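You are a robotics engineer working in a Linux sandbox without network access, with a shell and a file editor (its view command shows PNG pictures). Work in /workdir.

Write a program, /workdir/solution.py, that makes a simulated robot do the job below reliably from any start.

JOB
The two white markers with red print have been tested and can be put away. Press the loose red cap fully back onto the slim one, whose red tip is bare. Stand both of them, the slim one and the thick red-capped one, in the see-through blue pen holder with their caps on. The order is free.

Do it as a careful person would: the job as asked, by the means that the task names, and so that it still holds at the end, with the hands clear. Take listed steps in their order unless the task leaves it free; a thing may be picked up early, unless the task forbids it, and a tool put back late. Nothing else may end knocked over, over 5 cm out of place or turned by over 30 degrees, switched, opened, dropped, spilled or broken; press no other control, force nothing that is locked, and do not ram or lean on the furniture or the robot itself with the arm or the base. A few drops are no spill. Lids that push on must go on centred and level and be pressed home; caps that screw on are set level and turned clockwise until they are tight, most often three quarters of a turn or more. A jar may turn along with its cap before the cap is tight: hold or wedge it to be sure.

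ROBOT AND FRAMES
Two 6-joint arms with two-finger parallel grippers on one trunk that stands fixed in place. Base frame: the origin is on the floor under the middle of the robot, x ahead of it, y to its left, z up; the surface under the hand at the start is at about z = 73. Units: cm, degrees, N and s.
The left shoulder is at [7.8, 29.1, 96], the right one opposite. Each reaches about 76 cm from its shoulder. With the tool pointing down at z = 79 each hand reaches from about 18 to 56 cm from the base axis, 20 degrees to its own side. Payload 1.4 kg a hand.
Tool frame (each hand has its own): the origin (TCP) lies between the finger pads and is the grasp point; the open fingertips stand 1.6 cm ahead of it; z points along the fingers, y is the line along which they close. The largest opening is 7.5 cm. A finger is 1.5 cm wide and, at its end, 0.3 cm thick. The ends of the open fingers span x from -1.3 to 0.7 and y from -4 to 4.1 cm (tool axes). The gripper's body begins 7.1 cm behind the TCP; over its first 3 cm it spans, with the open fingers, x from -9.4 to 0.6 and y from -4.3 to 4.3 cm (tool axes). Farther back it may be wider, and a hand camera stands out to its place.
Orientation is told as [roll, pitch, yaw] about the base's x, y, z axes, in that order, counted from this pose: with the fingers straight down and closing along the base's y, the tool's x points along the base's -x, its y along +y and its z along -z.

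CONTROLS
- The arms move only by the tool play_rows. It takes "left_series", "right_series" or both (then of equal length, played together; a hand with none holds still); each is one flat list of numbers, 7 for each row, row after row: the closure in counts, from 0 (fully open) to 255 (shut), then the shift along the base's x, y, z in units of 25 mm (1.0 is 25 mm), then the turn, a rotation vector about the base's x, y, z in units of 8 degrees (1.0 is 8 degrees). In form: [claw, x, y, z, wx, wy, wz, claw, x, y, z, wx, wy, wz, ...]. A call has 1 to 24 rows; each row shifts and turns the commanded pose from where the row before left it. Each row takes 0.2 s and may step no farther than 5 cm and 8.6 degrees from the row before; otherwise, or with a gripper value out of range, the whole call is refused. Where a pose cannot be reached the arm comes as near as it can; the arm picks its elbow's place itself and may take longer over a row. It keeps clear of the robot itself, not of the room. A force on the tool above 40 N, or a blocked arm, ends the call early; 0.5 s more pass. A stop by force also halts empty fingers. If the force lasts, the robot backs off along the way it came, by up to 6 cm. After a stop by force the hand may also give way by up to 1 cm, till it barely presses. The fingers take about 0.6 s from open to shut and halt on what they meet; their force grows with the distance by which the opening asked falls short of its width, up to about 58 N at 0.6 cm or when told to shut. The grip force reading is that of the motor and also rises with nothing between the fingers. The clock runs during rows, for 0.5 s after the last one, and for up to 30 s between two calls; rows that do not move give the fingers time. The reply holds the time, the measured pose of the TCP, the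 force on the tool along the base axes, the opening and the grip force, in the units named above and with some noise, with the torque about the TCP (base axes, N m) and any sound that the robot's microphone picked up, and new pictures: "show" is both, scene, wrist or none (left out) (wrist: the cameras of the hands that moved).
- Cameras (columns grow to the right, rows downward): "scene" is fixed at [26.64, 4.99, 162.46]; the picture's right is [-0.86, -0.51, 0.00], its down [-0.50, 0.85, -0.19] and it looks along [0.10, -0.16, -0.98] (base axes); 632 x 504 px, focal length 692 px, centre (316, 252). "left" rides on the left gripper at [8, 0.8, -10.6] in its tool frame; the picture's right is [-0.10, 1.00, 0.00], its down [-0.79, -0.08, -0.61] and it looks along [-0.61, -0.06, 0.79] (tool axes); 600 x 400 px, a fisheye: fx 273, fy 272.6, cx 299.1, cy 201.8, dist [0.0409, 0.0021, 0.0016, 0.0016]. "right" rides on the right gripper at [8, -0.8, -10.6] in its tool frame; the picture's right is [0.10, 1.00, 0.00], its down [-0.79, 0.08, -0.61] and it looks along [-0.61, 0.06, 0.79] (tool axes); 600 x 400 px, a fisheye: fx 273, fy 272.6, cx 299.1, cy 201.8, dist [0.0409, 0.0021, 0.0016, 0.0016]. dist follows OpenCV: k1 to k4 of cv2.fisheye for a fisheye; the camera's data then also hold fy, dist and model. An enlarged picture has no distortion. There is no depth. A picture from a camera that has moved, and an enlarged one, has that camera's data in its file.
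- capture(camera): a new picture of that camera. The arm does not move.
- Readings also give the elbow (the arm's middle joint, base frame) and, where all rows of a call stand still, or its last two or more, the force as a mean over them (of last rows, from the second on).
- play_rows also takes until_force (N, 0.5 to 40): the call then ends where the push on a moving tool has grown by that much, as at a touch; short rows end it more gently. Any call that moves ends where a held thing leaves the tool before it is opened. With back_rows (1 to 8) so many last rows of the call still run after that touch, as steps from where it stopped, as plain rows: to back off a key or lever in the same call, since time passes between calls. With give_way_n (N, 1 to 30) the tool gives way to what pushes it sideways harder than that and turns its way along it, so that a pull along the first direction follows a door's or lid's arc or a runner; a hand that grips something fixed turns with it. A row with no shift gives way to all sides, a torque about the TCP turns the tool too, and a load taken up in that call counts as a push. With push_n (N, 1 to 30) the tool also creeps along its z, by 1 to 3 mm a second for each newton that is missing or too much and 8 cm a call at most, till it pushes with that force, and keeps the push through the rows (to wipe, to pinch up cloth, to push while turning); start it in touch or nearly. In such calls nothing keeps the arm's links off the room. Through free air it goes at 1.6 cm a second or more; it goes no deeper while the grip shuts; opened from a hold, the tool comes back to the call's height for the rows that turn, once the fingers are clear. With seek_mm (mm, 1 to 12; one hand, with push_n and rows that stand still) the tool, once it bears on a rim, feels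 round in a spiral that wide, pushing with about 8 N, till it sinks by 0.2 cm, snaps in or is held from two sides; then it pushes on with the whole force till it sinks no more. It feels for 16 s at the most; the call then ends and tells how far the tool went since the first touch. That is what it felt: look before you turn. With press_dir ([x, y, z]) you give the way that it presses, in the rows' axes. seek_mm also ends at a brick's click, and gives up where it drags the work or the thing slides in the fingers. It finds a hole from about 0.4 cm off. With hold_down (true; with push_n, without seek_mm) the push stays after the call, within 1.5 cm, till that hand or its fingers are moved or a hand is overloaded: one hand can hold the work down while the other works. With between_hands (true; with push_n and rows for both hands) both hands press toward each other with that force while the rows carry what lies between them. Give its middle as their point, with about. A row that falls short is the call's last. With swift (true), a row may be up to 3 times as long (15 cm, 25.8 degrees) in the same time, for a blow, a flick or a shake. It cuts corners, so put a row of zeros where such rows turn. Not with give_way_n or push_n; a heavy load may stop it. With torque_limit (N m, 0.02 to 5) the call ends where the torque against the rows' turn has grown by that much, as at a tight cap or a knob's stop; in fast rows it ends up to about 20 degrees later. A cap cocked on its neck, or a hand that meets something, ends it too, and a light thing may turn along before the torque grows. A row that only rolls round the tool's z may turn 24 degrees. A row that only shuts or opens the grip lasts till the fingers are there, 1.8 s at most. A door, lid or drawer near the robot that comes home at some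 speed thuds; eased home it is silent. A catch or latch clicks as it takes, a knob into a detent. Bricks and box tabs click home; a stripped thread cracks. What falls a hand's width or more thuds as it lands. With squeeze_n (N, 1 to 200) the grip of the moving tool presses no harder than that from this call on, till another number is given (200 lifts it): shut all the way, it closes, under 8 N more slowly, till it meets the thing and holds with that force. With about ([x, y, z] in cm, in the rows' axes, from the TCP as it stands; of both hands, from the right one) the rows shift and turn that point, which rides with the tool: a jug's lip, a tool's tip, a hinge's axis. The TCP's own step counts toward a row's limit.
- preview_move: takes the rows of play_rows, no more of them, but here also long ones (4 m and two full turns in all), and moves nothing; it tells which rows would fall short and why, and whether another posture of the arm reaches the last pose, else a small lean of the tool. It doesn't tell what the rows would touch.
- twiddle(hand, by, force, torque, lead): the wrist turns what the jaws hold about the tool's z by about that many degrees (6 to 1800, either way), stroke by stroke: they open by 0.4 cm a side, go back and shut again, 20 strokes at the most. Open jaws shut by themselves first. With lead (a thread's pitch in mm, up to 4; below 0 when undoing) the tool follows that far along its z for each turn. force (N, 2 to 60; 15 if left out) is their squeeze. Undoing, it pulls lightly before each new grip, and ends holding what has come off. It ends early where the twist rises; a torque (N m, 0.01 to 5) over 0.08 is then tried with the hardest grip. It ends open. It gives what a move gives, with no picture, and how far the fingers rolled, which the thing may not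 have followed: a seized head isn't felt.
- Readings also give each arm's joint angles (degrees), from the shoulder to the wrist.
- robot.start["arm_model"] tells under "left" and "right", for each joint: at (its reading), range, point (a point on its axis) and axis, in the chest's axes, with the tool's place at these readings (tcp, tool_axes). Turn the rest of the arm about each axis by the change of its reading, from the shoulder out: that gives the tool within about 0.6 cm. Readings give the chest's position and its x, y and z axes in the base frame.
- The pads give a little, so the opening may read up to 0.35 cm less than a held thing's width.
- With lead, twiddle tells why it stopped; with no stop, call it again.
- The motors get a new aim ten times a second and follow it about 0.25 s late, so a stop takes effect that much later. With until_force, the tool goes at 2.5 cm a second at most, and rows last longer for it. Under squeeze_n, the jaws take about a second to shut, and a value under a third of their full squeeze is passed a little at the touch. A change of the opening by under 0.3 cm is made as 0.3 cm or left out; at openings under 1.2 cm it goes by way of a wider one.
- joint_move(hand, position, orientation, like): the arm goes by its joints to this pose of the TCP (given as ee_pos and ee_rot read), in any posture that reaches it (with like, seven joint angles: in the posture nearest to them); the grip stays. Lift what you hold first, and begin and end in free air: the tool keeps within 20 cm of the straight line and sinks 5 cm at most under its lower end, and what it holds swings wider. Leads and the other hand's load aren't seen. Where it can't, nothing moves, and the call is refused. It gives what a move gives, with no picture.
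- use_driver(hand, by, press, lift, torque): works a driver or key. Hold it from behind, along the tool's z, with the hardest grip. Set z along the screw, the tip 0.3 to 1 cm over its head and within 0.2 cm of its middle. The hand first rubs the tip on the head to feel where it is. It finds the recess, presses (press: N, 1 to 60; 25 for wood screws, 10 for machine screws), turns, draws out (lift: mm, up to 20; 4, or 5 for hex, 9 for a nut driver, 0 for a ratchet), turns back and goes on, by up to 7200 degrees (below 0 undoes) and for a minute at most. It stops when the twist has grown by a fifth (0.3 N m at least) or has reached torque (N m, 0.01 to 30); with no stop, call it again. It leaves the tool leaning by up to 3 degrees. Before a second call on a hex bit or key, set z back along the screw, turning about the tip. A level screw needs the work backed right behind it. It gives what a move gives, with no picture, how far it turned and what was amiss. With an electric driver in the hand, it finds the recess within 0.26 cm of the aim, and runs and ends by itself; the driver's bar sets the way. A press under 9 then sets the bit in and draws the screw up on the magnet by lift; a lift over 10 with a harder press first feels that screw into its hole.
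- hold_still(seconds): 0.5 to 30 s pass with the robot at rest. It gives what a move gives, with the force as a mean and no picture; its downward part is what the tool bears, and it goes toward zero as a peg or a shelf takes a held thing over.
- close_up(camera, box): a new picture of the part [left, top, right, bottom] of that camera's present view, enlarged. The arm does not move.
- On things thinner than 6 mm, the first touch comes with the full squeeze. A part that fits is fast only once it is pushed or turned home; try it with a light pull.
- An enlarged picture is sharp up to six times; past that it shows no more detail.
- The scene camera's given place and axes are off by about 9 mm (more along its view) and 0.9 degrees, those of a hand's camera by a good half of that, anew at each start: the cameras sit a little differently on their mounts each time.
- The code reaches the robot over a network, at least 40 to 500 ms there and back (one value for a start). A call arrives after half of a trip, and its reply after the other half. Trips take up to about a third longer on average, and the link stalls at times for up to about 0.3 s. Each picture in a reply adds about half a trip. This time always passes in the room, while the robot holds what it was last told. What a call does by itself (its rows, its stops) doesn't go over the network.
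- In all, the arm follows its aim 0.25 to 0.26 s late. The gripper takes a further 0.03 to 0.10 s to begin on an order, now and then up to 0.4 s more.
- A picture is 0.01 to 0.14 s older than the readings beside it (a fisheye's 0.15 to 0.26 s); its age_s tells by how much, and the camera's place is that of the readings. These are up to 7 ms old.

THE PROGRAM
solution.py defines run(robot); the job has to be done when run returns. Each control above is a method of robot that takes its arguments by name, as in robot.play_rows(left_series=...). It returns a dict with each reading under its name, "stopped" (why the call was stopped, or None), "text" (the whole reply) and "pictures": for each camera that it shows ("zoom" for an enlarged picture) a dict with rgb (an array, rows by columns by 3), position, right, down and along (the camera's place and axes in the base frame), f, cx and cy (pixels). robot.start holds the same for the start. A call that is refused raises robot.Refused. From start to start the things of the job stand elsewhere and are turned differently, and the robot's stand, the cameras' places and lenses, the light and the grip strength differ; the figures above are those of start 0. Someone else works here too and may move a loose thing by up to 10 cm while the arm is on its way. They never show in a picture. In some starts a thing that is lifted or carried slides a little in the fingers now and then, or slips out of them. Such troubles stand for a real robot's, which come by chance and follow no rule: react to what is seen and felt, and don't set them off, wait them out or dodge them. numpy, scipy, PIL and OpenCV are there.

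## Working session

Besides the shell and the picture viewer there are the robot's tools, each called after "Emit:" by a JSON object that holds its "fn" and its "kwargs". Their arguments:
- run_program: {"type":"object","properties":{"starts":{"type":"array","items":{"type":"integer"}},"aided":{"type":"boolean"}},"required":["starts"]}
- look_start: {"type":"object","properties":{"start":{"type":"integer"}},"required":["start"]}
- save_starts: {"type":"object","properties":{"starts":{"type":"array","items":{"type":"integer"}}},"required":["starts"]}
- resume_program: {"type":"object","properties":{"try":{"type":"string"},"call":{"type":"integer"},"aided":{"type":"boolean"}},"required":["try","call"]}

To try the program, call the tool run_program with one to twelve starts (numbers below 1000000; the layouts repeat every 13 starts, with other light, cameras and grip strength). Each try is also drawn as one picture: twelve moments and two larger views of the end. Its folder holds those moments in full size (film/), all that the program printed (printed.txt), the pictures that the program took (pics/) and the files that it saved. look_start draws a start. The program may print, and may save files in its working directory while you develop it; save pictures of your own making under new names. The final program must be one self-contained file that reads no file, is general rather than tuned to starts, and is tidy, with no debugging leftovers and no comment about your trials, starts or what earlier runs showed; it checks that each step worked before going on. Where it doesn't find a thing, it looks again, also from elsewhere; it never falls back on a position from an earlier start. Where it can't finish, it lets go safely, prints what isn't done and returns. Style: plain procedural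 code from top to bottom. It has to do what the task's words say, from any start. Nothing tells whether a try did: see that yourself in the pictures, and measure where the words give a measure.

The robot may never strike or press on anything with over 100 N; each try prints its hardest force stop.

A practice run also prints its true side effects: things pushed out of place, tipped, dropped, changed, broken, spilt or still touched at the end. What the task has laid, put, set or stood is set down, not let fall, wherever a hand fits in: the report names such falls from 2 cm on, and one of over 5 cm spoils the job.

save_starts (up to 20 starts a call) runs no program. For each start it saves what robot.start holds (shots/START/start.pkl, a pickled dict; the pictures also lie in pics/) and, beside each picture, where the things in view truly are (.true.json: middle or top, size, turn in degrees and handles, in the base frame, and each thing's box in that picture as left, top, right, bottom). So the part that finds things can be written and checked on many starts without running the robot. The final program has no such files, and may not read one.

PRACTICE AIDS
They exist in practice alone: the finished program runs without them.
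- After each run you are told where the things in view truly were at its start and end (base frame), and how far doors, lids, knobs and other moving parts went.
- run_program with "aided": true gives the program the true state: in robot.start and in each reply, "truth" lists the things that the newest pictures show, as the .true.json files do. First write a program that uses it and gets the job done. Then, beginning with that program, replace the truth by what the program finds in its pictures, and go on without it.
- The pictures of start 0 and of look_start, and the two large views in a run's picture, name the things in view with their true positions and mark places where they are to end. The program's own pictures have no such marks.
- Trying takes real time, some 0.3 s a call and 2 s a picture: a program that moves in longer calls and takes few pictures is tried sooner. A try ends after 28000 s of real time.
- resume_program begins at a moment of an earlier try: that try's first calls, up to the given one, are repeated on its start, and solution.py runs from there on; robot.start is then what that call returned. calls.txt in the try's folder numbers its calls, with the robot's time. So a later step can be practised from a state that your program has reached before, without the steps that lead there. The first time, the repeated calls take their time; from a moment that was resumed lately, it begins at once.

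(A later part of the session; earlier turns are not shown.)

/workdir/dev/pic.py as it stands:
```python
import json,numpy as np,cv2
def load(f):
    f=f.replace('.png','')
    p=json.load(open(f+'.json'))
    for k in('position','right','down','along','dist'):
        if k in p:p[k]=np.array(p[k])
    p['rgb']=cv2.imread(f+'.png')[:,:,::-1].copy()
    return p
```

```bash
cd /workdir && cat dev/log.sh; for s in 401 404 410; do echo "=== $s"; grep -n "FAILED\|STOP\|DROPPED\|take \|stage\|put down\|gap \|touch" runs/024_start$s/log.txt | cut -c1-210; done
```

```text
#!/bin/bash
f=$(ls runs/$1/log.txt runs/$1/*/log.txt runs/$1/printed.txt 2>/dev/null | head -1)
grep -v "steer\|KEYS\|stops so far: ., the hardest at .. N.$\|find scene\|   holder {\| seam \| watch \|travel" $f | sed 's/name: //g; s/, score: 1.0//g; s/axis: //g; s/foot: //g; s/[()]//g; s/  */ /g' | cut -c1-${2:-200}
=== 401
12:[4|7] take thick ((2.75), right, {name: thick, foot: ([10.85,  0.  ,  5.96]), axis: ([-0.91,  0.  , -0.41]), score: 1.0}, ([ 0.99, -0.02,  0.16]))
16:[13|10] FAILED store_marker (thick,)
24:[17|16] take thick ((2.91), right, {name: thick, foot: ([10.85,  0.  ,  5.96]), axis: ([-0.91,  0.  , -0.41]), score: 1.0}, ([ 1.  , -0.02,  0.  ]))
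30:[27|21] FAILED store_marker (thick,)
38:[31|27] take thick ((2.80), right, {name: thick, foot: ([10.85,  0.  ,  5.96]), axis: ([-0.91,  0.  , -0.41]), score: 1.0}, ([ 1.  , -0.02,  0.  ]))
44:[40|32] FAILED store_marker (thick,)
52:[44|38] take thick ((3.09), left, {name: thick, foot: ([11.78,  0.  ,  2.7 ]), axis: ([-0.99,  0.  , -0.14]), score: 1.0}, ([ 0.96, -0.02,  0.29]))
65:[62|50]    touch 0.91
66:[63|51]    gap 1.71
68:[65|53]    grip left {name: thick, foot: ([11.78,  0.  ,  2.7 ]), axis: ([-0.99,  0.  , -0.14]), score: 1.0} -> {name: thick, foot: ([11.77,  0.21,  2.56]), axis: ([-0.99, -0.01, -0.11]), score: 0.62} gap 1.
72:[70|55]    grip left {name: thick, foot: ([11.77,  0.21,  2.56]), axis: ([-0.99, -0.01, -0.11]), score: 0.62} -> {name: thick, foot: ([11.72,  0.22,  2.5 ]), axis: ([-0.99, -0.01, -0.1 ]), score: 0.37} gap 1
115:[105|86] take cap ((0.02), left, {name: cap, foot: ([0.75, 0.  , 3.6 ]), axis: ([-0.37,  0.  , -0.93]), score: 1.0}, ([1., 0., 0.]))
124:[121|96]    gap 1.42
126:[123|98]    grip left {name: cap, foot: ([0.75, 0.  , 3.6 ]), axis: ([-0.37,  0.  , -0.93]), score: 1.0} -> {name: cap, foot: ([0.7 , 0.07, 3.47]), axis: ([-0.37, -0.  , -0.93]), score: 0.92} gap 1.42
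128:[126|99] take bare ((0.73), right, {name: bare, foot: ([-7.35,  0.  ,  3.57]), axis: ([ 0.94,  0.  , -0.34]), score: 1.0}, ([-0.99,  0.01, -0.16]))
139:[138|109]    touch 0.48
140:[139|110]    gap 1.13
142:[141|112]    grip right {name: bare, foot: ([-7.35,  0.  ,  3.57]), axis: ([ 0.94,  0.  , -0.34]), score: 1.0} -> {name: bare, foot: ([-7.29,  0.16,  3.59]), axis: ([ 0.94, -0.01, -0.34]), score: 0.52} gap 
145:[149|115]    grip right {name: bare, foot: ([-7.29,  0.16,  3.59]), axis: ([ 0.94, -0.01, -0.34]), score: 0.52} -> {name: bare, foot: ([-7.47,  0.09,  3.77]), axis: ([ 0.94, -0.01, -0.34]), score: 0.54} gap
160:[164|129]    grip left {name: cap, foot: ([0.7 , 0.07, 3.47]), axis: ([-0.37, -0.  , -0.93]), score: 0.92} -> {name: cap, foot: ([0.67, 0.05, 3.41]), axis: ([-0.37, -0.  , -0.93]), score: 0.93} gap 1.42
213:[201|166] put down 1.21
229:[224|182] take slim ((1.13), left, {name: slim, foot: ([11.43,  0.  ,  4.36]), axis: ([-0.96,  0.  , -0.28]), score: 1.0}, ([1.  , 0.03, 0.  ]))
241:[238|193]    touch 0.12
242:[239|194]    gap 1.25
244:[241|196]    grip left {name: slim, foot: ([11.43,  0.  ,  4.36]), axis: ([-0.96,  0.  , -0.28]), score: 1.0} -> {name: slim, foot: ([11.52, -0.09,  4.39]), axis: ([-0.96,  0.01, -0.28]), score: 0.84} gap 1
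248:[247|198]    grip left {name: slim, foot: ([11.52, -0.09,  4.39]), axis: ([-0.96,  0.01, -0.28]), score: 0.84} -> {name: slim, foot: ([11.54, -0.19,  4.29]), axis: ([-0.97,  0.01, -0.26]), score: 0.56} gap 
298:[287|236] FAILED look_for_strays ([thick, slim],)
=== 404
15:[4|10] take thick ((3.76), left, {name: thick, foot: ([11.43,  0.  ,  4.36]), axis: ([-0.96,  0.  , -0.28]), score: 1.0}, ([ 0.96, -0.01,  0.29]))
26:[19|20]    touch 0.66
27:[20|21]    gap 1.73
29:[22|23]    grip left {name: thick, foot: ([11.43,  0.  ,  4.36]), axis: ([-0.96,  0.  , -0.28]), score: 1.0} -> {name: thick, foot: ([11.19, -0.11,  4.98]), axis: ([-0.96,  0.02, -0.28]), score: 0.74} gap 1.
33:[28|25]    grip left {name: thick, foot: ([11.19, -0.11,  4.98]), axis: ([-0.96,  0.02, -0.28]), score: 0.74} -> {name: thick, foot: ([11.11, -0.15,  4.96]), axis: ([-0.96,  0.01, -0.29]), score: 0.51} gap 1
78:[67|58] take cap ((0.06), left, {name: cap, foot: ([0.75, 0.  , 3.6 ]), axis: ([-0.37,  0.  , -0.93]), score: 1.0}, ([-0.64,  0.77,  0.  ]))
85:[80|66]    gap 1.25
87:[82|68]    grip left {name: cap, foot: ([0.75, 0.  , 3.6 ]), axis: ([-0.37,  0.  , -0.93]), score: 1.0} -> {name: cap, foot: ([ 0.63, -0.01,  3.33]), axis: ([-0.37, -0.  , -0.93]), score: 0.75} gap 1.25
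89:[85|69] take bare ((1.36), right, {name: bare, foot: ([-7.35,  0.  ,  3.57]), axis: ([ 0.94,  0.  , -0.34]), score: 1.0}, ([-0.99, -0.  , -0.16]))
101:[97|80]    touch 0.8
102:[98|81]    gap 1.12
104:[100|83]    grip right {name: bare, foot: ([-7.35,  0.  ,  3.57]), axis: ([ 0.94,  0.  , -0.34]), score: 1.0} -> {name: bare, foot: ([-7.04,  0.06,  3.79]), axis: ([ 0.93,  0.  , -0.37]), score: 0.60} gap 1
107:[108|86]    grip right {name: bare, foot: ([-7.04,  0.06,  3.79]), axis: ([ 0.93,  0.  , -0.37]), score: 0.60} -> {name: bare, foot: ([-7.16, -0.05,  3.91]), axis: ([ 0.93,  0.  , -0.37]), score: 0.55} gap 
122:[124|100]    grip left {name: cap, foot: ([ 0.63, -0.01,  3.33]), axis: ([-0.37, -0.  , -0.93]), score: 0.75} -> {name: cap, foot: ([0.63, 0.02, 3.32]), axis: ([-0.37, -0.  , -0.93]), score: 0.95} gap 1.25
203:[172|153] put down 1.82
220:[195|170] take slim ((1.68), right, {name: slim, foot: ([11.43,  0.  ,  4.36]), axis: ([-0.96,  0.  , -0.28]), score: 1.0}, ([0.84, 0.55, 0.  ]))
233:[209|182]    touch 0.2
234:[210|183]    gap 1.38
236:[212|185]    grip right {name: slim, foot: ([11.43,  0.  ,  4.36]), axis: ([-0.96,  0.  , -0.28]), score: 1.0} -> {name: slim, foot: ([11.45, -0.06,  4.38]), axis: ([-0.96,  0.01, -0.28]), score: 0.72} gap 
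240:[219|188]    grip right {name: slim, foot: ([11.45, -0.06,  4.38]), axis: ([-0.96,  0.01, -0.28]), score: 0.72} -> {name: slim, foot: ([11.89,  0.23,  4.25]), axis: ([-0.97,  0.  , -0.26]), score: 0.55} gap
252:[230|194] FAILED store_marker (slim,)
260:[238|199]    grip right {name: slim, foot: ([11.89,  0.23,  4.25]), axis: ([-0.97,  0.  , -0.26]), score: 0.55} -> {name: slim, foot: ([11.45,  0.07,  4.25]), axis: ([-0.96, -0.  , -0.27]), score: 0.51} gap
272:[248|205] FAILED store_marker (slim,)
280:[256|210]    grip right {name: slim, foot: ([11.45,  0.07,  4.25]), axis: ([-0.96, -0.  , -0.27]), score: 0.51} -> {name: slim, foot: ([11.54,  0.12,  4.22]), axis: ([-0.96, -0.  , -0.26]), score: 0.55} gap
292:[267|216] FAILED store_marker (slim,)
300:[274|221]    grip right {name: slim, foot: ([11.54,  0.12,  4.22]), axis: ([-0.96, -0.  , -0.26]), score: 0.55} -> {name: slim, foot: ([11.55,  0.13,  4.22]), axis: ([-0.96, -0.  , -0.27]), score: 0.56} gap
352:[314|261] FAILED look_for_strays ([thick, slim],)
=== 410
12:[4|7] take thick ((1.57), left, {name: thick, foot: ([11.43,  0.  ,  4.36]), axis: ([-0.96,  0.  , -0.28]), score: 1.0}, ([ 1.  , -0.02,  0.  ]))
17:[14|11] FAILED store_marker (thick,)
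25:[18|17] take thick ((1.80), left, {name: thick, foot: ([11.43,  0.  ,  4.36]), axis: ([-0.96,  0.  , -0.28]), score: 1.0}, ([ 0.99, -0.02,  0.16]))
39:[38|30]    touch 0.28
40:[40|31]    gap 1.72
42:[42|33]    grip left {name: thick, foot: ([11.43,  0.  ,  4.36]), axis: ([-0.96,  0.  , -0.28]), score: 1.0} -> {name: thick, foot: ([11.62,  0.09,  4.4 ]), axis: ([-0.96, -0.01, -0.27]), score: 0.83} gap 1.
46:[48|35]    grip left {name: thick, foot: ([11.62,  0.09,  4.4 ]), axis: ([-0.96, -0.01, -0.27]), score: 0.83} -> {name: thick, foot: ([11.55,  0.12,  4.36]), axis: ([-0.97, -0.01, -0.26]), score: 0.56} gap 1
90:[92|67] take cap ((0.00), left, {name: cap, foot: ([0.75, 0.  , 3.6 ]), axis: ([-0.37,  0.  , -0.93]), score: 1.0}, ([ 0.94, -0.34,  0.  ]))
99:[110|77]    gap 1.39
101:[112|79]    grip left {name: cap, foot: ([0.75, 0.  , 3.6 ]), axis: ([-0.37,  0.  , -0.93]), score: 1.0} -> {name: cap, foot: ([0.81, 0.01, 3.75]), axis: ([-0.37,  0.  , -0.93]), score: 0.92} gap 1.39
103:[117|80] take bare ((0.40), right, {name: bare, foot: ([-7.35,  0.  ,  3.57]), axis: ([ 0.94,  0.  , -0.34]), score: 1.0}, ([-1.  ,  0.01,  0.  ]))
114:[129|90]    touch 0.29
115:[131|91]    gap 1.13
117:[133|93]    grip right {name: bare, foot: ([-7.35,  0.  ,  3.57]), axis: ([ 0.94,  0.  , -0.34]), score: 1.0} -> {name: bare, foot: ([-7.06,  0.08,  3.62]), axis: ([ 0.94,  0.  , -0.35]), score: 0.64} gap 1
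120:[141|96]    grip right {name: bare, foot: ([-7.06,  0.08,  3.62]), axis: ([ 0.94,  0.  , -0.35]), score: 0.64} -> {name: bare, foot: ([-7.31, -0.05,  3.73]), axis: ([ 0.94,  0.01, -0.35]), score: 0.51} gap 
131:[155|106]    grip left {name: cap, foot: ([0.81, 0.01, 3.75]), axis: ([-0.37,  0.  , -0.93]), score: 0.92} -> {name: cap, foot: ([ 0.85, -0.03,  3.8 ]), axis: ([-0.38,  0.  , -0.93]), score: 0.91} gap 1.39
233:[226|174] put down 1.15
248:[250|189] take slim ((1.10), right, {name: slim, foot: ([10.85,  0.  ,  5.96]), axis: ([-0.91,  0.  , -0.41]), score: 1.0}, ([0.88, 0.47, 0.  ]))
260:[265|200]    touch 0.15
261:[266|201]    gap 1.34
263:[268|203]    grip right {name: slim, foot: ([10.85,  0.  ,  5.96]), axis: ([-0.91,  0.  , -0.41]), score: 1.0} -> {name: slim, foot: ([10.75, -0.1 ,  5.93]), axis: ([-0.91,  0.01, -0.41]), score: 0.81} gap 
267:[274|205]    grip right {name: slim, foot: ([10.75, -0.1 ,  5.93]), axis: ([-0.91,  0.01, -0.41]), score: 0.81} -> {name: slim, foot: ([10.88, -0.01,  5.96]), axis: ([-0.91,  0.  , -0.41]), score: 0.62} gap
317:[314|243] FAILED look_for_strays ([thick, slim],)
```

```bash
cd /workdir && sed -n 1,52p runs/024_start401/log.txt | cut -c1-230; echo; sed -n 1,20p runs/024_start410/log.txt | cut -c1-230; echo; sed -n 236,312p runs/024_start404/log.txt | cut -c1-260
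```

```text
[0|0] mount [-0.21 -0.33 -0.13] 0.45
[0|0] mount [ 0.35 -0.2   0.68] 0.52
[0|0] travel left [25. 30. 95.] rows 9 spare 6.16
[3|1] KEYS [stopped, text, time, left_ee_pos, left_ee_rot, left_ft_force, left_torque, left_finger_gap, left_grip_force, left_joint angles, left_elbow, right_ee_pos, right_ee_rot, right_ft_force, right_torque, right_finger_gap, ri
[3|1] travel right [ 25. -30.  95.] rows 5 spare 2.15
[4|4]    holder {top: ([ 48.76, -12.92,  85.02]), spin: (48.59), score: 0.94, axis: ([ 0., -0.,  1.])}
[4|5]    find scene rough 0.96 thick mid [38.49 -1.41 73.85] axis [-0.02 -1.    0.  ] score 0.94
[4|6]    find scene rough 0.8 bare mid [ 38.64 -18.22  73.65] axis [-0.01 -1.    0.  ] score 0.96
[4|7]    find scene rough 0.96 cap mid [28.35 -9.56 75.15] axis [0. 0. 1.] score 0.91
[4|7] SURVEY [ 48.63 -13.14  83.9 ] [thick mid [38.49 -1.41 73.85] axis [-0.02 -1.    0.  ] score 0.94, bare mid [ 38.64 -18.22  73.65] axis [-0.01 -1.    0.  ] score 0.96, cap mid [28.35 -9.56 75.15] axis [0. 0. 1.] score 0.91]
[4|7] TRUTH thick [39.8, 0.4, 73.8] y179 t90; slim [40.0, -16.6, 73.6] y180 t90; cap [29.9, -8.0, 75.1] y180 t0; holder [49.8, -11.6, 78.4] y9 t0
[4|7] take thick ((2.75), right, {name: thick, foot: ([10.85,  0.  ,  5.96]), axis: ([-0.91,  0.  , -0.41]), score: 1.0}, ([ 0.99, -0.02,  0.16]))
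[4|7] travel right [38.22 -6.81 81.87] rows 14 spare 0.3
[11|9]    pick thick mid [40.17 -0.38 73.23] axis [-0.07 -1.    0.  ] score 0.86 at [38.49 -6.95 82.24]
[13|10] TEXT [right hand out of reach, approached as far as the arm can: row 5 (row 5: joint 6 at its end (1 is at the shoulder); short by 0.7 cm and 1.0 degrees)]
[13|10] FAILED store_marker (thick,)
[13|10] travel right [ 25. -30.  95.] rows 16 spare 0.3
[17|13]    holder {top: ([ 48.76, -12.92,  85.06]), spin: (48.62), score: 0.94, axis: ([ 0., -0.,  1.])}
[17|14]    find scene rough 0.96 thick mid [38.49 -1.41 73.85] axis [-0.02 -1.    0.  ] score 0.94
[17|15]    find scene rough 0.79 bare mid [ 38.64 -18.22  73.65] axis [-0.01 -1.    0.  ] score 0.96
[17|16]    find scene rough 0.96 cap mid [28.37 -9.55 75.15] axis [0. 0. 1.] score 0.91
[17|16] SURVEY [ 48.64 -13.15  83.9 ] [thick mid [38.49 -1.41 73.85] axis [-0.02 -1.    0.  ] score 0.94, bare mid [ 38.64 -18.22  73.65] axis [-0.01 -1.    0.  ] score 0.96, cap mid [28.37 -9.55 75.15] axis [0. 0. 1.] score 0.91]
[17|16] TRUTH thick [39.8, 0.4, 73.8] y179 t90; slim [40.0, -16.6, 73.6] y180 t90; cap [29.9, -8.0, 75.1] y180 t0; holder [49.8, -11.6, 78.4] y9 t0
[17|16] take thick ((2.91), right, {name: thick, foot: ([10.85,  0.  ,  5.96]), axis: ([-0.91,  0.  , -0.41]), score: 1.0}, ([ 1.  , -0.02,  0.  ]))
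[17|16] travel right [38.39 -6.82 81.89] rows 14 spare 0.3
[23|18]    pick thick mid [40.11 -0.47 73.26] axis [-0.07 -1.    0.01] score 0.89 at [38.75 -7.02 82.05]
[25|19]       steer r by [ 1.01  1.17 -4.7 ] off [0.05 0.08 0.14] 0.7 lag [0.08 0.42 0.01] w [0.5 0.8 0.  1.9 0.9 0.9] Fz 2.1
[25|20]    pick thick mid [40.27 -0.37 73.28] axis [-0.07 -1.    0.01] score 0.77 at [39.81 -5.77 77.49]
[27|21] TEXT [right hand out of reach, approached as far as the arm can: row 2 (row 2: joint 6 at its end (1 is at the shoulder); short by 0.9 cm and 1.0 degrees)]
[27|21] FAILED store_marker (thick,)
[27|21] travel right [ 25. -30.  95.] rows 16 spare 0.3
[31|24]    holder {top: ([ 48.77, -12.91,  85.07]), spin: (48.63), score: 0.94, axis: ([ 0., -0.,  1.])}
[31|25]    find scene rough 0.96 thick mid [38.49 -1.41 73.85] axis [-0.02 -1.    0.  ] score 0.94
[31|26]    find scene rough 0.79 bare mid [ 38.64 -18.22  73.65] axis [-0.01 -1.    0.  ] score 0.96
[31|27]    find scene rough 0.96 cap mid [28.35 -9.57 75.15] axis [0. 0. 1.] score 0.91
[31|27] SURVEY [ 48.64 -13.15  83.9 ] [thick mid [38.49 -1.41 73.85] axis [-0.02 -1.    0.  ] score 0.94, bare mid [ 38.64 -18.22  73.65] axis [-0.01 -1.    0.  ] score 0.96, cap mid [28.35 -9.57 75.15] axis [0. 0. 1.] score 0.91]
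[31|27] TRUTH thick [39.8, 0.4, 73.8] y179 t90; slim [40.0, -16.6, 73.6] y180 t90; cap [29.9, -8.0, 75.1] y180 t0; holder [49.8, -11.6, 78.4] y9 t0
[31|27] take thick ((2.80), right, {name: thick, foot: ([10.85,  0.  ,  5.96]), axis: ([-0.91,  0.  , -0.41]), score: 1.0}, ([ 1.  , -0.02,  0.  ]))
[31|27] travel right [38.38 -6.82 81.89] rows 14 spare 0.3
[37|29]    pick thick mid [40.16 -0.42 73.21] axis [-0.06 -1.    0.01] score 0.90 at [38.82 -7.1  81.76]
[39|30]       steer r by [ 0.99  1.29 -4.48] off [ 0.02 -0.    0.1 ] 0.6 lag [-0.32  0.63  0.27] w [0.7 0.6 0.  2.5 0.3 1.1] Fz 2.3
[39|31]    pick thick mid [40.42 -0.35 73.33] axis [-0.07 -1.    0.  ] score 0.76 at [39.83 -5.81 77.38]
[40|32] TEXT [right hand out of reach, approached as far as the arm can: row 2 (row 2: joint 6 at its end (1 is at the shoulder); short by 0.8 cm and 1.0 degrees)]
[40|32] FAILED store_marker (thick,)
[40|32] travel right [ 25. -30.  95.] rows 16 spare 0.3
[44|35]    holder {top: ([ 48.76, -12.91,  85.08]), spin: (48.67), score: 0.94, axis: ([ 0., -0.,  1.])}
[44|36]    find scene rough 0.96 thick mid [38.49 -1.41 73.85] axis [-0.02 -1.    0.  ] score 0.94
[44|37]    find scene rough 0.8 bare mid [ 38.64 -18.22  73.65] axis [-0.01 -1.    0.  ] score 0.96
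[44|38]    find scene rough 0.96 cap mid [28.33 -9.57 75.15] axis [0. 0. 1.] score 0.92
[44|38] SURVEY [ 48.63 -13.15  83.9 ] [thick mid [38.49 -1.41 73.85] axis [-0.02 -1.    0.  ] score 0.94, bare mid [ 38.64 -18.22  73.65] axis [-0.01 -1.    0.  ] score 0.96, cap mid [28.33 -9.57 75.15] axis [0. 0. 1.] score 0.92]
[44|38] TRUTH thick [39.8, 0.4, 73.8] y179 t90; slim [40.0, -16.6, 73.6] y180 t90; cap [29.9, -8.0, 75.1] y180 t0; holder [49.8, -11.6, 78.4] y9 t0
[44|38] take thick ((3.09), left, {name: thick, foot: ([11.78,  0.  ,  2.7 ]), axis: ([-0.99,  0.  , -0.14]), score: 1.0}, ([ 0.96, -0.02,  0.29]))

[0|0] mount [-0.28  0.64  0.21] 0.41
[0|0] mount [-0.01  0.47 -0.19] 0.44
[0|0] travel left [25. 30. 95.] rows 7 spare 5.13
[2|1] KEYS [stopped, text, time, left_ee_pos, left_ee_rot, left_ft_force, left_torque, left_finger_gap, left_grip_force, left_joint angles, left_elbow, right_ee_pos, right_ee_rot, right_ft_force, right_torque, right_finger_gap, ri
[2|1] travel right [ 25. -30.  95.] rows 7 spare 2.15
[4|4]    holder {top: ([55.23,  1.1 , 85.09]), spin: (122.40), score: 0.91, axis: ([ 0., -0.,  1.])}
[4|5]    find scene rough 0.95 thick mid [43.82 13.22 73.85] axis [-0.02 -1.    0.  ] score 0.91
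[4|6]    find scene rough 0.83 bare mid [44.   -3.53 73.65] axis [-0.01 -1.    0.  ] score 0.95
[4|7]    find scene rough 0.95 cap mid [33.85  5.16 75.15] axis [0. 0. 1.] score 0.92
[4|7] SURVEY [55.28  1.26 83.9 ] [thick mid [43.82 13.22 73.85] axis [-0.02 -1.    0.  ] score 0.91, bare mid [44.   -3.53 73.65] axis [-0.01 -1.    0.  ] score 0.95, cap mid [33.85  5.16 75.15] axis [0. 0. 1.] score 0.92]
[4|7] TRUTH thick [44.8, 10.4, 73.8] y179 t90; slim [45.0, -6.6, 73.6] y180 t90; cap [34.9, 2.0, 75.1] y180 t0
[4|7] take thick ((1.57), left, {name: thick, foot: ([11.43,  0.  ,  4.36]), axis: ([-0.96,  0.  , -0.28]), score: 1.0}, ([ 1.  , -0.02,  0.  ]))
[4|7] travel left [43.74  7.96 81.89] rows 13 spare 0.3
[12|9]    pick thick mid [44.53  8.71 74.02] axis [-0.07 -1.   -0.01] score 0.95 at [43.76  7.77 82.38]
[14|10]       steer l by [ 0.41 -4.32 -4.34] off [ 0.49 -0.43 -0.32] 1.7 lag [-0.51  0.47  0.22] w [0.4 1.1 1.3 2.9 0.4 0.5] Fz -0.5
[14|11]    pick thick mid [45.27  8.1  74.15] axis [-0.08 -1.   -0.01] score 0.92 at [44.66  3.02 77.72]
[14|11] FAILED store_marker (thick,)
[14|11] travel left [25. 30. 95.] rows 14 spare 0.3
[18|14]    holder {top: ([55.23,  1.1 , 85.07]), spin: (122.41), score: 0.91, axis: ([ 0., -0.,  1.])}
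[18|15]    find scene rough 0.95 thick mid [43.82 13.22 73.85] axis [-0.02 -1.    0.  ] score 0.91

[212|185]    grip right {name: slim, foot: ([11.43,  0.  ,  4.36]), axis: ([-0.96,  0.  , -0.28]), score: 1.0} -> {name: slim, foot: ([11.45, -0.06,  4.38]), axis: ([-0.96,  0.01, -0.28]), score: 0.72} gap 1.38
[212|185] insertion right ((1.56), ([ 2.16, -1.18,  0.  ]), ([-0.98,  0.17,  0.  ]))
[212|185] lookouts [(3.74), ([ 44.97,  -2.02, 100.48]), ([53.64,  7.02, 98.01])]
[212|185] travel right [ 60.74  -4.5  103.61] rows 29 spare 0.3
[219|188]    grip right {name: slim, foot: ([11.45, -0.06,  4.38]), axis: ([-0.96,  0.01, -0.28]), score: 0.72} -> {name: slim, foot: ([11.89,  0.23,  4.25]), axis: ([-0.97,  0.  , -0.26]), score: 0.55} gap 1.38
[219|188] travel left [ 44.97  -2.02 100.48] rows 13 spare 2.8
[223|190]    seam 0.92 body 0.71
[223|190]    watch {top: ([59.31, -2.08, 84.73]), spin: (112.44), score: 0.74, axis: ([-0.04,  0.01,  1.  ])} slim mid [60.91 -3.75 99.97] axis [ 0.   -0.01  1.  ] score 0.92 own slim mid [60.54 -3.84 97.96] axis [0.   0.02 1.  ] score 0.55
[223|190] TRUTH thick [57.0, -0.5, 80.0] y-140 t0; slim [60.9, -3.6, 98.8] y15 t7; holder [58.8, -1.6, 78.4] y71 t0
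[223|190] travel left [53.64  7.02 98.01] rows 8 spare 2.82
[226|192]    seam 0.95 body 0.53
[226|192]    watch {top: ([59.16, -1.95, 84.43]), spin: (112.09), score: 0.67, axis: ([-0.01,  0.  ,  1.  ])} slim mid [61.17 -3.98 99.74] axis [-0.11 -0.06  0.99] score 0.95 own slim mid [60.59 -3.8  98.03] axis [0.   0.02 1.  ] score 0.55
[226|192] TRUTH thick [57.0, -0.5, 80.0] y-140 t0; slim [60.9, -3.6, 98.8] y15 t7; holder [58.8, -1.6, 78.4] y71 t0
[226|192]    offset [ 0.71 -0.59  8.21] resid [ 0.    0.09  0.01 -0.08] tilts [1.   6.97] lean [-6.15 -1.24  0.  ]
[227|193]       steer r by [0. 0. 0.] off [ 0.04  0.1  -0.02] 0.1 lag [ 0.04  0.14 -0.21] w [0.2 0.7 0.  0.  0.6 0.3] Fz -2.3
[227|193] travel left [25. 30. 95.] rows 11 spare 5.54
[230|194] FAILED store_marker (slim,)
[230|194] travel right [ 31. -24.  88.] rows 15 spare 0.3
[234|197]    holder {top: ([58.59, -2.26, 84.13]), spin: (111.77), score: 0.94, axis: ([0., 0., 1.])}
[234|197] SURVEY [58.71 -2.28 83.9 ] []
[234|197] TRUTH thick [57.0, -0.5, 80.0] y-140 t0; slim [26.5, -24.0, 84.3] y-73 t61; cap [31.0, -23.7, 86.8] y-99 t61; holder [58.8, -1.6, 78.4] y71 t0
[234|197] insertion right ((1.31), ([ 2.16, -1.18,  0.  ]), ([-0.98,  0.17,  0.  ]))
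[234|197] lookouts [(3.97), ([ 45.22,   0.36, 100.48]), ([52.7 ,  8.63, 96.4 ])]
[234|197] travel right [ 60.92  -4.49 103.98] rows 15 spare 0.3
[238|199]    grip right {name: slim, foot: ([11.89,  0.23,  4.25]), axis: ([-0.97,  0.  , -0.26]), score: 0.55} -> {name: slim, foot: ([11.45,  0.07,  4.25]), axis: ([-0.96, -0.  , -0.27]), score: 0.51} gap 1.38
[238|199] travel left [ 45.22   0.36 100.48] rows 13 spare 4.72
[242|201]    seam 0.97 body 0.44
[242|201]    watch {top: ([59.44, -2.22, 84.78]), spin: (112.33), score: 0.76, axis: ([-0.02,  0.02,  1.  ])} slim mid [ 61.85  -3.5  100.36] axis [-0.02 -0.04  1.  ] score 0.97 own slim mid [60.94 -3.42 98.78] axis [-0. -0.  1.] score 0.51
[242|201] TRUTH thick [57.0, -0.5, 80.0] y-140 t0; slim [61.0, -3.1, 99.2] y15 t8; holder [58.8, -1.6, 78.4] y71 t0
[242|201] travel left [52.7   8.63 96.4 ] rows 7 spare 4.84
[244|203]    seam 0.93 body 0.47
[244|203]    watch {top: ([59.26, -2.02, 84.45]), spin: (112.44), score: 0.64, axis: ([-0.01,  0.01,  1.  ])} slim mid [ 61.26  -3.37 100.14] axis [-0.1  -0.07  0.99] score 0.93 own slim mid [60.95 -3.42 98.77] axis [-0. -0.  1.] score 0.51
[244|203] TRUTH thick [57.0, -0.5, 80.0] y-140 t0; slim [61.0, -3.1, 99.2] y15 t8; holder [58.8, -1.6, 78.4] y71 t0
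[244|203]    offset [ 0.83 -0.1   8.71] resid [-0.    0.03  0.   -0.03] tilts [3.09 7.02] lean [-5.52 -2.37  0.  ]
[246|204]       steer r by [0. 0. 0.] off [ 0.   -0.01  0.01] 0.1 lag [ 0.12 -0.08 -0.14] w [0.2 0.  0.  0.1 0.6 0.1] Fz -1.9
[246|204] travel left [25. 30. 95.] rows 11 spare 6.99
[248|205] FAILED store_marker (slim,)
[248|205] travel right [ 31. -24.  88.] rows 15 spare 0.3
[252|208]    holder {top: ([58.52, -2.24, 84.29]), spin: (111.67), score: 0.94, axis: ([0., 0., 1.])}
[252|208] SURVEY [58.71 -2.28 83.9 ] []
[252|208] TRUTH thick [57.0, -0.5, 80.0] y-140 t0; slim [26.6, -24.1, 84.4] y-73 t61; cap [31.0, -23.8, 87.0] y-99 t61; holder [58.8, -1.6, 78.4] y71 t0
[252|208] insertion right ((1.56), ([ 2.16, -1.19,  0.  ]), ([-0.98,  0.17,  0.  ]))
[252|208] lookouts [(3.76), ([ 44.97,  -2.02, 100.48]), ([52.1 ,  6.  , 98.01])]
[252|208] travel right [ 60.75  -4.47 103.57] rows 15 spare 0.3
[256|210]    grip right {name: slim, foot: ([11.45,  0.07,  4.25]), axis: ([-0.96, -0.  , -0.27]), score: 0.51} -> {name: slim, foot: ([11.54,  0.12,  4.22]), axis: ([-0.96, -0.  , -0.26]), score: 0.55} gap 1.38
[256|210] travel left [ 44.97  -2.02 100.48] rows 13 spare 2.5
[260|212]    seam 0.96 body 0.72
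[260|212]    watch {top: ([59.35, -2.14, 84.56]), spin: (112.17), score: 0.73, axis: ([-0.02,  0.02,  1.  ])} slim mid [61.04 -3.2  99.94] axis [0. 0. 1.] score 0.96 own slim mid [60.75 -3.33 98.37] axis [0.   0.01 1.  ] score 0.55
[260|212] TRUTH thick [57.0, -0.5, 80.0] y-140 t0; slim [60.9, -3.0, 98.8] y15 t7; holder [58.8, -1.6, 78.4] y71 t0
[260|212] travel left [52.1   6.   98.01] rows 7 spare 2.51
[262|214]    seam 0.95 body 0.53
[262|214]    watch {top: ([59.22, -1.92, 84.6 ]), spin: (111.71), score: 0.72, axis: ([-0.01,  0.01,  1.  ])} slim mid [61.69 -3.84 99.83] axis [-0.09 -0.06  0.99] score 0.95 own slim mid [60.76 -3.34 98.36] axis [0.   0.01 1.  ] score 0.55
[262|214] TRUTH thick [57.0, -0.5, 80.0] y-140 t0; slim [60.9, -3.0, 98.8] y15 t7; holder [58.8, -1.6, 78.4] y71 t0
[262|214]    offset [ 0.67 -0.12  8.34] resid [ 0.    0.07  0.01 -0.07] tilts [1.33 6.57] lean [-5.63 -1.82  0.  ]
[264|215]       steer r by [0. 0. 0.] off [ 0.01 -0.02 -0.01] 0.0 lag [ 0.05 -0.17 -0.25] w [0.2 0.5 0.4 0.4 0.6 0.2] Fz -1.4
[264|215] travel left [25. 30. 95.] rows 11 spare 5.12
[267|216] FAILED store_marker (slim,)
[267|216] travel right [ 31. -24.  88.] rows 15 spare 0.3
[270|219]    holder {top: ([58.56, -2.24, 84.21]), spin: (111.73), score: 0.94, axis: ([ 0., -0.,  1.])}
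[270|219] SURVEY [58.71 -2.27 83.9 ] []
[270|219] TRUTH thick [57.0, -0.5, 80.0] y-140 t0; slim [26.3, -24.2, 84.3] y-73 t61; cap [30.7, -24.0, 86.9] y-99 t61; holder [58.8, -1.6, 78.4] y71 t0
[270|219] insertion right ((1.59), ([ 2.16, -1.18,  0.  ]), ([-0.94,  0.34,  0.  ]))
[270|219] lookouts [(4.15), ([ 40.57,   1.18, 104.17]), ([52.1 ,  6.  , 98.01])]
[270|219] travel right [ 60.61  -4.44 103.65] rows 15 spare 0.3
[274|221]    grip right {name: slim, foot: ([11.54,  0.12,  4.22]), axis: ([-0.96, -0.  , -0.26]), score: 0.55} -> {name: slim, foot: ([11.55,  0.13,  4.22]), axis: ([-0.96, -0.  , -0.27]), score: 0.56} gap 1.38
[274|221] travel left [ 40.57   1.18 104.17] rows 12 spare 6.99
[278|223]    seam 0.94 body 0.53
[278|223]    watch {top: ([59.39, -2.11, 84.84]), spin: (112.29), score: 0.79, axis: ([-0.02,  0.02,  1.  ])} slim mid [61.15 -3.69 99.91] axis [-0.   -0.02  1.  ] score 0.94 own slim mid [60.54 -3.5  98.11] axis [0.01 0.   1.  ] score 0.57
[278|223] TRUTH thick [57.0, -0.5, 80.0] y-140 t0; slim [60.7, -3.5, 98.7] y5 t7; holder [58.8, -1.6, 78.4] y71 t0
[278|223] travel left [52.1   6.   98.01] rows 6 spare 4.39
[280|225]    seam 0.96 body 0.51
[280|225]    watch {top: ([59.4 , -2.11, 84.55]), spin: (112.32), score: 0.73, axis: ([-0.02,  0.02,  1.  ])} slim mid [61.59 -4.42 99.75] axis [-0.08 -0.06  0.99] score 0.96 own slim mid [60.54 -3.48 98.11] axis [0.01 0.   1.  ] score 0.57
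[280|225] TRUTH thick [57.0, -0.5, 80.0] y-140 t0; slim [60.7, -3.5, 98.7] y5 t7; holder [58.8, -1.6, 78.4] y71 t0
[280|225]    offset [ 0.42 -0.58  8.2 ] resid [-0.    0.09  0.01 -0.08] tilts [2.07 5.7 ] lean [-4.61 -1.74  0.  ]
[282|226]       steer r by [ 0.57  0.96 -0.  ] off [ 0.05 -0.23  0.26] 0.5 lag [ 0.19  0.2  -0.38] w [0.4 0.8 0.4 0.2 0.5 0. ] Fz -2.7
[284|227]       steer r by [-0.05  0.23 -6.97] off [ 0.19 -0.04  0.18] 0.3 lag [-0.06  0.23 -0.79] w [0.4 0.5 1.5 1.1 0.3 0.2] Fz 1.6
[285|228]       steer r by [-0.19  0.04 -0.18] off [ 0.08 -0.   -0.07] 0.2 lag [-0.23  0.28 -0.2 ] w [0.5 0.8 1.7 0.9 0.1 0.2] Fz 2.1
```

```bash
cd /workdir && cat dev/mont.py; ls runs/024_start403 | head -30; for s in 400 401 403 404 405 407 408 410; do f=$(ls runs/024_start$s/fit_*_cap.jpg | head -1); echo $f; done; ls runs/024_start403/pics | head -20
```

```text
import sys
from PIL import Image, ImageDraw
out=sys.argv[1]; cols=int(sys.argv[2]); w=int(sys.argv[3]); fs=sys.argv[4:]
ims=[Image.open(f).convert('RGB') for f in fs]
ims=[i.resize((w,int(i.height*w/i.width)),Image.LANCZOS) for i in ims]
h=max(i.height for i in ims)
rows=(len(ims)+cols-1)//cols
W=Image.new('RGB',(w*cols,h*rows))
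for k,(i,f) in enumerate(zip(ims,fs)):
    ImageDraw.Draw(i).text((3,3),'/'.join(f.split('/')[-3:]),fill=(0,255,0))
    W.paste(i,(w*(k%cols),h*(k//cols)))
W.save(out)
arg_001.pkl
arg_002.pkl
arg_003.pkl
arg_004.pkl
arg_005.pkl
arg_006.pkl
arg_007.pkl
arg_008.pkl
arg_009.pkl
arg_010.pkl
arg_011.pkl
arg_012.pkl
arg_013.pkl
arg_014.pkl
arg_015.pkl
arg_016.pkl
arg_017.pkl
arg_018.pkl
arg_019.pkl
arg_020.pkl
arg_021.pkl
arg_022.pkl
arg_023.pkl
arg_024.pkl
arg_025.pkl
arg_026.pkl
arg_027.pkl
arg_028.pkl
arg_029.pkl
arg_030.pkl
runs/024_start400/fit_004_cap.jpg
runs/024_start401/fit_004_cap.jpg
runs/024_start403/fit_004_cap.jpg
runs/024_start404/fit_007_cap.jpg
runs/024_start405/fit_004_cap.jpg
runs/024_start407/fit_004_cap.jpg
runs/024_start408/fit_004_cap.jpg
runs/024_start410/fit_004_cap.jpg
000_left.json
000_left.png
000_right.json
000_right.png
000_scene.json
000_scene.png
003_scene.json
003_scene.png
004_zoom.json
004_zoom.png
005_zoom.json
005_zoom.png
006_zoom.json
006_zoom.png
007_zoom.json
007_zoom.png
010_zoom.json
010_zoom.png
012_zoom.json
012_zoom.png
```

```bash
cd /workdir && for d in runs/024_start* runs/02[0-3]_start*; do [ -f $d/log.txt ] && { echo -n "$d "; awk '/take cap/{match($0,/\(\[[^]]*\]\)\)$/); s=substr($0,RSTART,RLENGTH); w=1} w&&/   gap/{print s, $0; w=0}' $d/log.txt | tr '\n' ';'; grep -m1 -o "cap \[[^]]*\] y[-0-9]* t[0-9]*" $d/log.txt; }; done 2>/dev/null | cut -c1-220
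```

```text
runs/024_start400 ([ 0.94, -0.34,  0.  ])) [101|69]    gap 1.38;cap [34.9, -8.0, 75.1] y180 t0
runs/024_start401 ([1., 0., 0.])) [121|96]    gap 1.42;cap [29.9, -8.0, 75.1] y180 t0
runs/024_start402 ([0.5 , 0.87, 0.  ])) [101|67]    gap 1.26; [466|349]    gap 1.33;cap [39.9, -8.0, 75.1] y180 t0
runs/024_start403 ([0.87, 0.5 , 0.  ])) [120|102]    gap 0.0; [157|135]    gap 1.25;([-0.88,  0.47,  0.  ])) [192|166]    gap 1.25;([-0.77,  0.64,  0.  ])) [231|194]    gap 1.29;([-0.17,  0.98,  0.  ])) [387|319]    gap 
runs/024_start404 ([-0.64,  0.77,  0.  ])) [80|66]    gap 1.25;cap [39.9, 2.0, 75.1] y180 t0
runs/024_start405 ([1., 0., 0.])) [76|63]    gap 1.43;cap [29.9, 2.0, 75.1] y180 t0
runs/024_start406 ([ 0.94, -0.34,  0.  ])) [88|64]    gap 1.37;cap [29.9, -3.0, 75.1] y180 t0
runs/024_start407 ([0.64, 0.77, 0.  ])) [102|65]    gap 1.25;cap [39.9, -8.0, 75.1] y180 t0
runs/024_start408 ([0.64, 0.77, 0.  ])) [83|67]    gap 1.26;cap [39.9, -8.0, 75.1] y180 t0
runs/024_start410 ([ 0.94, -0.34,  0.  ])) [110|77]    gap 1.39;cap [34.9, 2.0, 75.1] y180 t0
runs/024_start411 ([0.94, 0.34, 0.  ])) [86|63]    gap 1.39;cap [34.9, -8.0, 75.1] y180 t0
runs/024_start412 ([0.94, 0.34, 0.  ])) [78|67]    gap 1.41;cap [34.9, -3.0, 75.1] y180 t0
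runs/021_start200 ([0.64, 0.77, 0.  ])) [82|64]    gap 1.25;cap [39.9, -8.0, 75.1] y180 t0
runs/021_start202 ([ 0.94, -0.34,  0.  ])) [79|67]    gap 1.4;cap [34.9, 2.0, 75.1] y180 t0
runs/021_start203 ([ 0.94, -0.34,  0.  ])) [101|65]    gap 1.36;cap [34.9, -8.0, 75.1] y180 t0
runs/021_start204 ([0.87, 0.5 , 0.  ])) [88|68]    gap 1.34;cap [34.9, -3.0, 75.1] y180 t0
runs/021_start205 ([1., 0., 0.])) [84|72]    gap 1.43;cap [34.9, -8.0, 75.1] y180 t0
runs/021_start206 ([1., 0., 0.])) [96|64]    gap 1.42;cap [29.9, -8.0, 75.1] y180 t0
runs/021_start207 ([0.5 , 0.87, 0.  ])) [81|67]    gap 1.23;cap [39.9, -8.0, 75.1] y180 t0
runs/021_start208 ([0.5 , 0.87, 0.  ])) [150|103]    gap 1.26;cap [34.9, -8.0, 75.1] y180 t0
runs/021_start209 ([0.87, 0.5 , 0.  ])) [147|91]    gap 1.38;cap [39.9, 2.0, 75.1] y180 t0
runs/021_start210 ([1., 0., 0.])) [89|62]    gap 1.41;cap [29.9, 2.0, 75.1] y180 t0
runs/021_start211 ([1., 0., 0.])) [94|63]    gap 1.3;cap [29.9, -3.0, 75.1] y180 t0
runs/022_start300 ([0.5 , 0.87, 0.  ])) [102|63]    gap 1.26;([0.91, 0.41, 0.  ])) [137|85]    gap 1.29;cap [39.9, 2.0, 75.1] y180 t0
runs/022_start301 ([1., 0., 0.])) [81|68]    gap 1.42;([1.  , 0.02, 0.  ])) [107|90]    gap 1.26;cap [29.9, 2.0, 75.1] y180 t0
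runs/022_start302 ([1., 0., 0.])) [89|64]    gap 1.4;([ 0.98, -0.22,  0.  ])) [119|86]    gap 1.36;cap [29.9, -3.0, 75.1] y180 t0
runs/022_start303 ([0.64, 0.77, 0.  ])) [91|67]    gap 1.25; [121|90]    gap 1.41;([0.88, 0.48, 0.  ])) [161|120]    gap 1.41;cap [39.9, -8.0, 75.1] y180 t0
runs/022_start304 ([ 0.94, -0.34,  0.  ])) [98|67]    gap 1.39; [128|87]    gap 1.29;([-0.87,  0.5 ,  0.  ])) [170|114]    gap 1.19;cap [39.9, -8.0, 75.1] y180 t0
runs/022_start306 ([0.87, 0.5 , 0.  ])) [95|62]    gap 0.9;([-0.9 ,  0.44,  0.  ])) [120|80]    gap 1.24;([-0.88,  0.47,  0.  ])) [150|102]    gap 1.27;cap [34.9, 2.0, 75.1] y180 t0
runs/022_start307 ([0.94, 0.34, 0.  ])) [94|65]    gap 1.36; [127|88]    gap 1.4;([0.88, 0.48, 0.  ])) [177|122]    gap 1.4;cap [34.9, -8.0, 75.1] y180 t0
runs/022_start308 ([0.87, 0.5 , 0.  ])) [83|67]    gap 1.36;([0.87, 0.5 , 0.  ])) [111|89]    gap 0.0;([0.64, 0.77, 0.  ])) [133|106]    gap 0.0;([0.94, 0.34, 0.  ])) [152|121]    gap 0.0;cap [34.9, -3.0, 75.1] y180 t0
runs/023_start300 ([0.5 , 0.87, 0.  ])) [102|61]    gap 1.26; [140|85]    gap 1.26;([-0.87,  0.5 ,  0.  ])) [188|116]    gap 1.29;([ 0.98, -0.17,  0.  ])) [239|144]    gap 1.29;cap [39.9, 2.0, 75.1] y180 t0
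runs/023_start301 ([1., 0., 0.])) [80|66]    gap 1.42; [102|84]    gap 3.98; [118|99]    gap 3.98; [139|117]    gap 1.26;([-0.82,  0.58,  0.  ])) [173|146]    gap 1.3;([1., 0., 0.])) [214|176]    gap 1.27;cap [29.9, 2.0,
runs/023_start302 ([1., 0., 0.])) [92|64]    gap 1.4;([-0.97, -0.25,  0.  ])) [123|86]    gap 1.4;([0.87, 0.5 , 0.  ])) [162|111]    gap 1.24;cap [29.9, -3.0, 75.1] y180 t0
runs/023_start303 ([0.64, 0.77, 0.  ])) [90|65]    gap 1.25;cap [39.9, -8.0, 75.1] y180 t0
runs/023_start304 ([ 0.98, -0.17,  0.  ])) [99|67]    gap 1.42; [130|89]    gap 1.25;([-0.87, -0.49,  0.  ])) [174|120]    gap 1.25;([0.94, 0.34, 0.  ])) [217|147]    gap 1.25;cap [39.9, -8.0, 75.1] y180 t0
runs/023_start306 ([0.87, 0.5 , 0.  ])) [103|67]    gap 0.0;([0.94, 0.34, 0.  ])) [127|82]    gap 0.0; [158|105]    gap 1.27; [190|127]    gap 1.33;([-0.86,  0.51,  0.  ])) [231|156]    gap 1.27;([ 0.94, -0.34,  0.  ])) 
runs/023_start307 ([0.94, 0.34, 0.  ])) [96|65]    gap 1.36;([0.96, 0.27, 0.  ])) [130|88]    gap 1.26;([-0.77,  0.64,  0.  ])) [174|115]    gap 1.29;cap [34.9, -8.0, 75.1] y180 t0
runs/023_start308 ([0.87, 0.5 , 0.  ])) [83|68]    gap 1.36;([-0.64, -0.76,  0.  ])) [109|89]    gap 1.29;([1., 0., 0.])) [148|118]    gap 1.39;cap [34.9, -3.0, 75.1] y180 t0
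```

```bash
cd /workdir && python3 dev/mont.py /tmp/m.png 4 380 runs/024_start400/pics/007_zoom.png runs/024_start401/pics/007_zoom.png runs/024_start403/pics/007_zoom.png runs/024_start405/pics/007_zoom.png runs/024_start407/pics/007_zoom.png runs/024_start408/pics/007_zoom.png runs/024_start410/pics/007_zoom.png runs/024_start411/pics/007_zoom.png; cat runs/024_start400/pics/007_zoom.json | head -40 | tr -d '\n '
```

```text
{"position":[14.51,3.34,172.06],"right":[0.253,-0.9675,0.0],"down":[-0.9498,-0.2484,-0.1901],"along":[0.1839,0.0481,-0.9818],"f":8573.8,"cx":-1084.8,"cy":192.7,"age_s":0.109}
```

View /tmp/m.png

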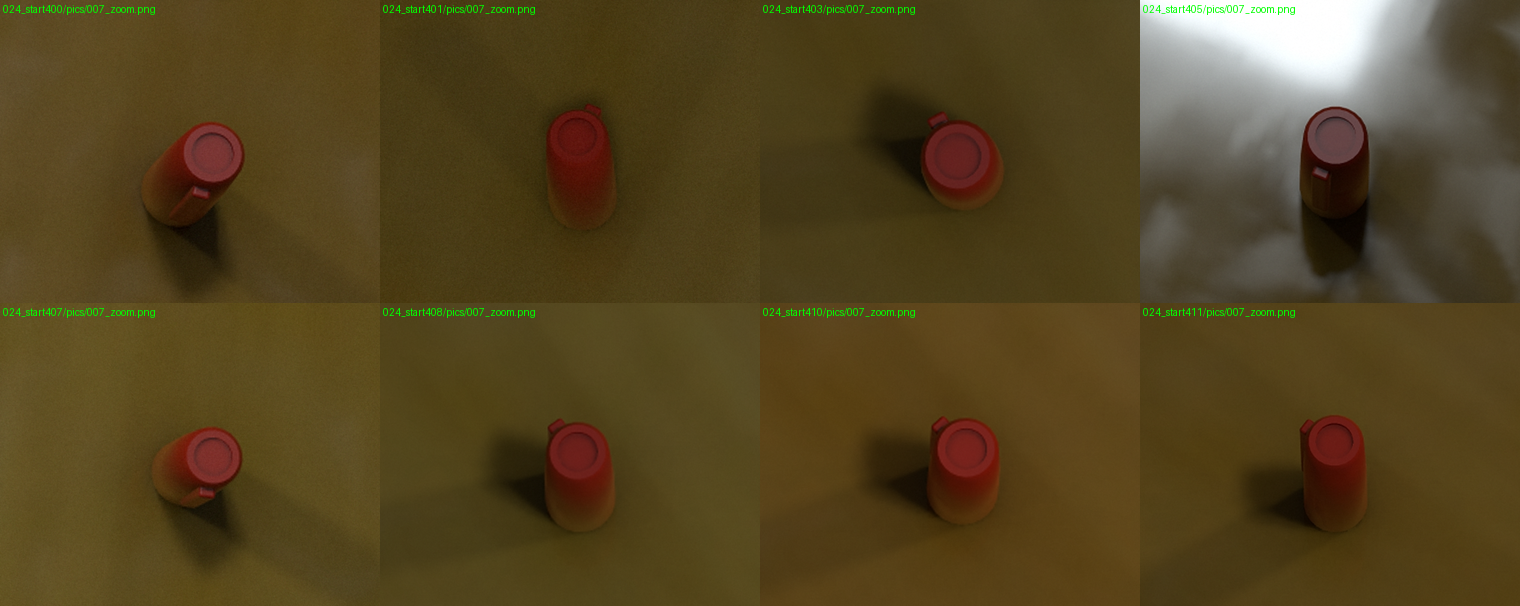

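```bash
cd /workdir && cat dev/refit.py; cat dev/sub.py; cat dev/plan.py | head -60
```

```text
import sys,pickle,glob,os,json; sys.path.insert(0,'/workdir/dev')
exec(''.join(open(f'/workdir/src/{n}.py').read() for n in('a_base','dbg','b_vision')))
from pic import load
os.system('rm -rf /tmp/f; mkdir /tmp/f'); FITDIR[0]='/tmp/f/'
_c={}
def case(run,n):
    """view and args of fit n of a run"""
    d=glob.glob(f'/workdir/runs/{run}*')[0]
    pos,cx,f,chk,a=pickle.load(open(f'{d}/arg_{n:03d}.pkl','rb'))
    if d not in _c: _c[d]=[(j[:-5],json.load(open(j))) for j in sorted(glob.glob(d+'/pics/*.json')) if 'true' not in j]
    for p,j in _c[d]:
        if np.allclose(j['position'],pos,atol=0.02) and abs(j['f']-f)<0.5:
            v=load(p)
            if int(v['rgb'][::7,::7].astype(int).sum())==chk: return make_view(v),a
    raise KeyError(n)
def sub(f,*pairs):
    s=open(f).read()
    for a,b in zip(pairs[::2],pairs[1::2]):
        assert s.count(a)>=1,(f,a)
        s=s.replace(a,b)
    open(f,'w').write(s)
import sys,pickle,json,time
exec(open('solution.py').read())
class Rb: pass
def setup(n):
    rb=Rb(); rb.start=pickle.load(open(f'shots/{n}/start.pkl','rb')); begin(rb)
    T={}
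    for c in ('scene','left','right'):
        for t in json.load(open(f'shots/{n}/pics/000_{c}.true.json'))['things']:
            if 'centre' in t and t['centre'][0]<61 and (t['name']=='pen holder' or t['centre'][0]<52): T[t['name']]=t
    sx,sy,_=T['red ink slim permanent marker']['centre']
    ax=np.array([0,-1.,0])
    state['things']={'bare':make_thing('bare',np.array([sx,sy,73.65])-ax*6.35,ax),'thick':make_thing('thick',np.array([sx,sy+17,73.85])-ax*6.9,ax),'cap':make_thing('cap',[sx-10.1,sy+8.6,73],UP)}
    state['holder']={'top':np.array(T['pen holder']['centre'])+[0,0,5.5],'spin':T['pen holder']['yaw']+40.}
    state['free']=np.full((160,200),6.0); state['free'][:int(2*(sx-27))]=0
    return sx,sy
if __name__=='__main__':
  for n in [0,1,2,3,4,5,7,8,9,10,11,12]:
    sx,sy=setup(n); t0=time.time()
    print('==',n,sx,sy,state['holder']['top'])
    for name in ('thick','slim'):
        G=storing_grips(name)
        if name=='thick':
            g=best_grasp(state['things'][name],G)
            if not g: print('  NO GRASP',[(round(x[0],2),x[1]) for x in G]); g=(0,)+min(G,key=lambda x:x[0])[1:]+(np.zeros(3),)
        else:
            state['held']['right']=grip_at('slim',7.5,20); pl=best_place('right',G); th=to_base(state['held']['right'],pl[1]); state['held']['right']=None
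            g=best_grasp(th,G); print('  place',round(pl[0],2),show(th))
        c,hand,held,side=g
        ins=best_insertion(hand,held); state['held'][hand]=held
        over=placing_pose(held,state['holder']['top']+ins[1]+(6 if state['stored'] else 4)*UP,UP,ins[2])
        lo=best_lookouts(other_hand(hand),over)
        ds=lo and [state['holder']['top']-camera_view(other_hand(hand),p)['position'] for p in lo[1:]]
        print('  ',name,hand,'cost %.2f'%c,held['axis'],side,'ins %.2f'%ins[0],ins[1],'head %.0f'%azimuth(over[1][:,2]),'margin %.0f'%joint_margin(hand,over),'look',lo and ['%.2f az %.0f el %.0f d %.0f'%(lo[0],azimuth(d),angle(d,-UP)*-1+90,np.linalg.norm(d)) for d in ds],'%.1fs'%(time.time()-t0))
        state['held'][hand]=None; state['things'].pop(name,None); state['stored'][name]=ins[1]
        if name=='thick':
            a=best_grasp(state['things']['cap'],[(0,'left',grip_at('cap',2.6,112)),(.3,'left',grip_at('cap',2.6,118))]); del state['things']['cap']
            b=best_grasp(state['things']['bare'],[(0,'right',grip_at('bare',7.5,20))]); del state['things']['bare']
            state['held']={'left':a[2],'right':grip_at('bare',7.5,20)}
            p=best_capping(); state['held']=dict.fromkeys(HANDS)
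            print('   cap %.2f %.0f'%(a[0],azimuth(a[3])),'bare',b and round(b[0],2),'capping %.2f'%p[0],p[1],round(azimuth(p[2])),round(azimuth(p[3])),'%.1fs'%(time.time()-t0))
  print([round(joint_margin(h,p)) for h,p in lookouts()],[round(joint_margin(h,parking_pose(h))) for h in HANDS])
```

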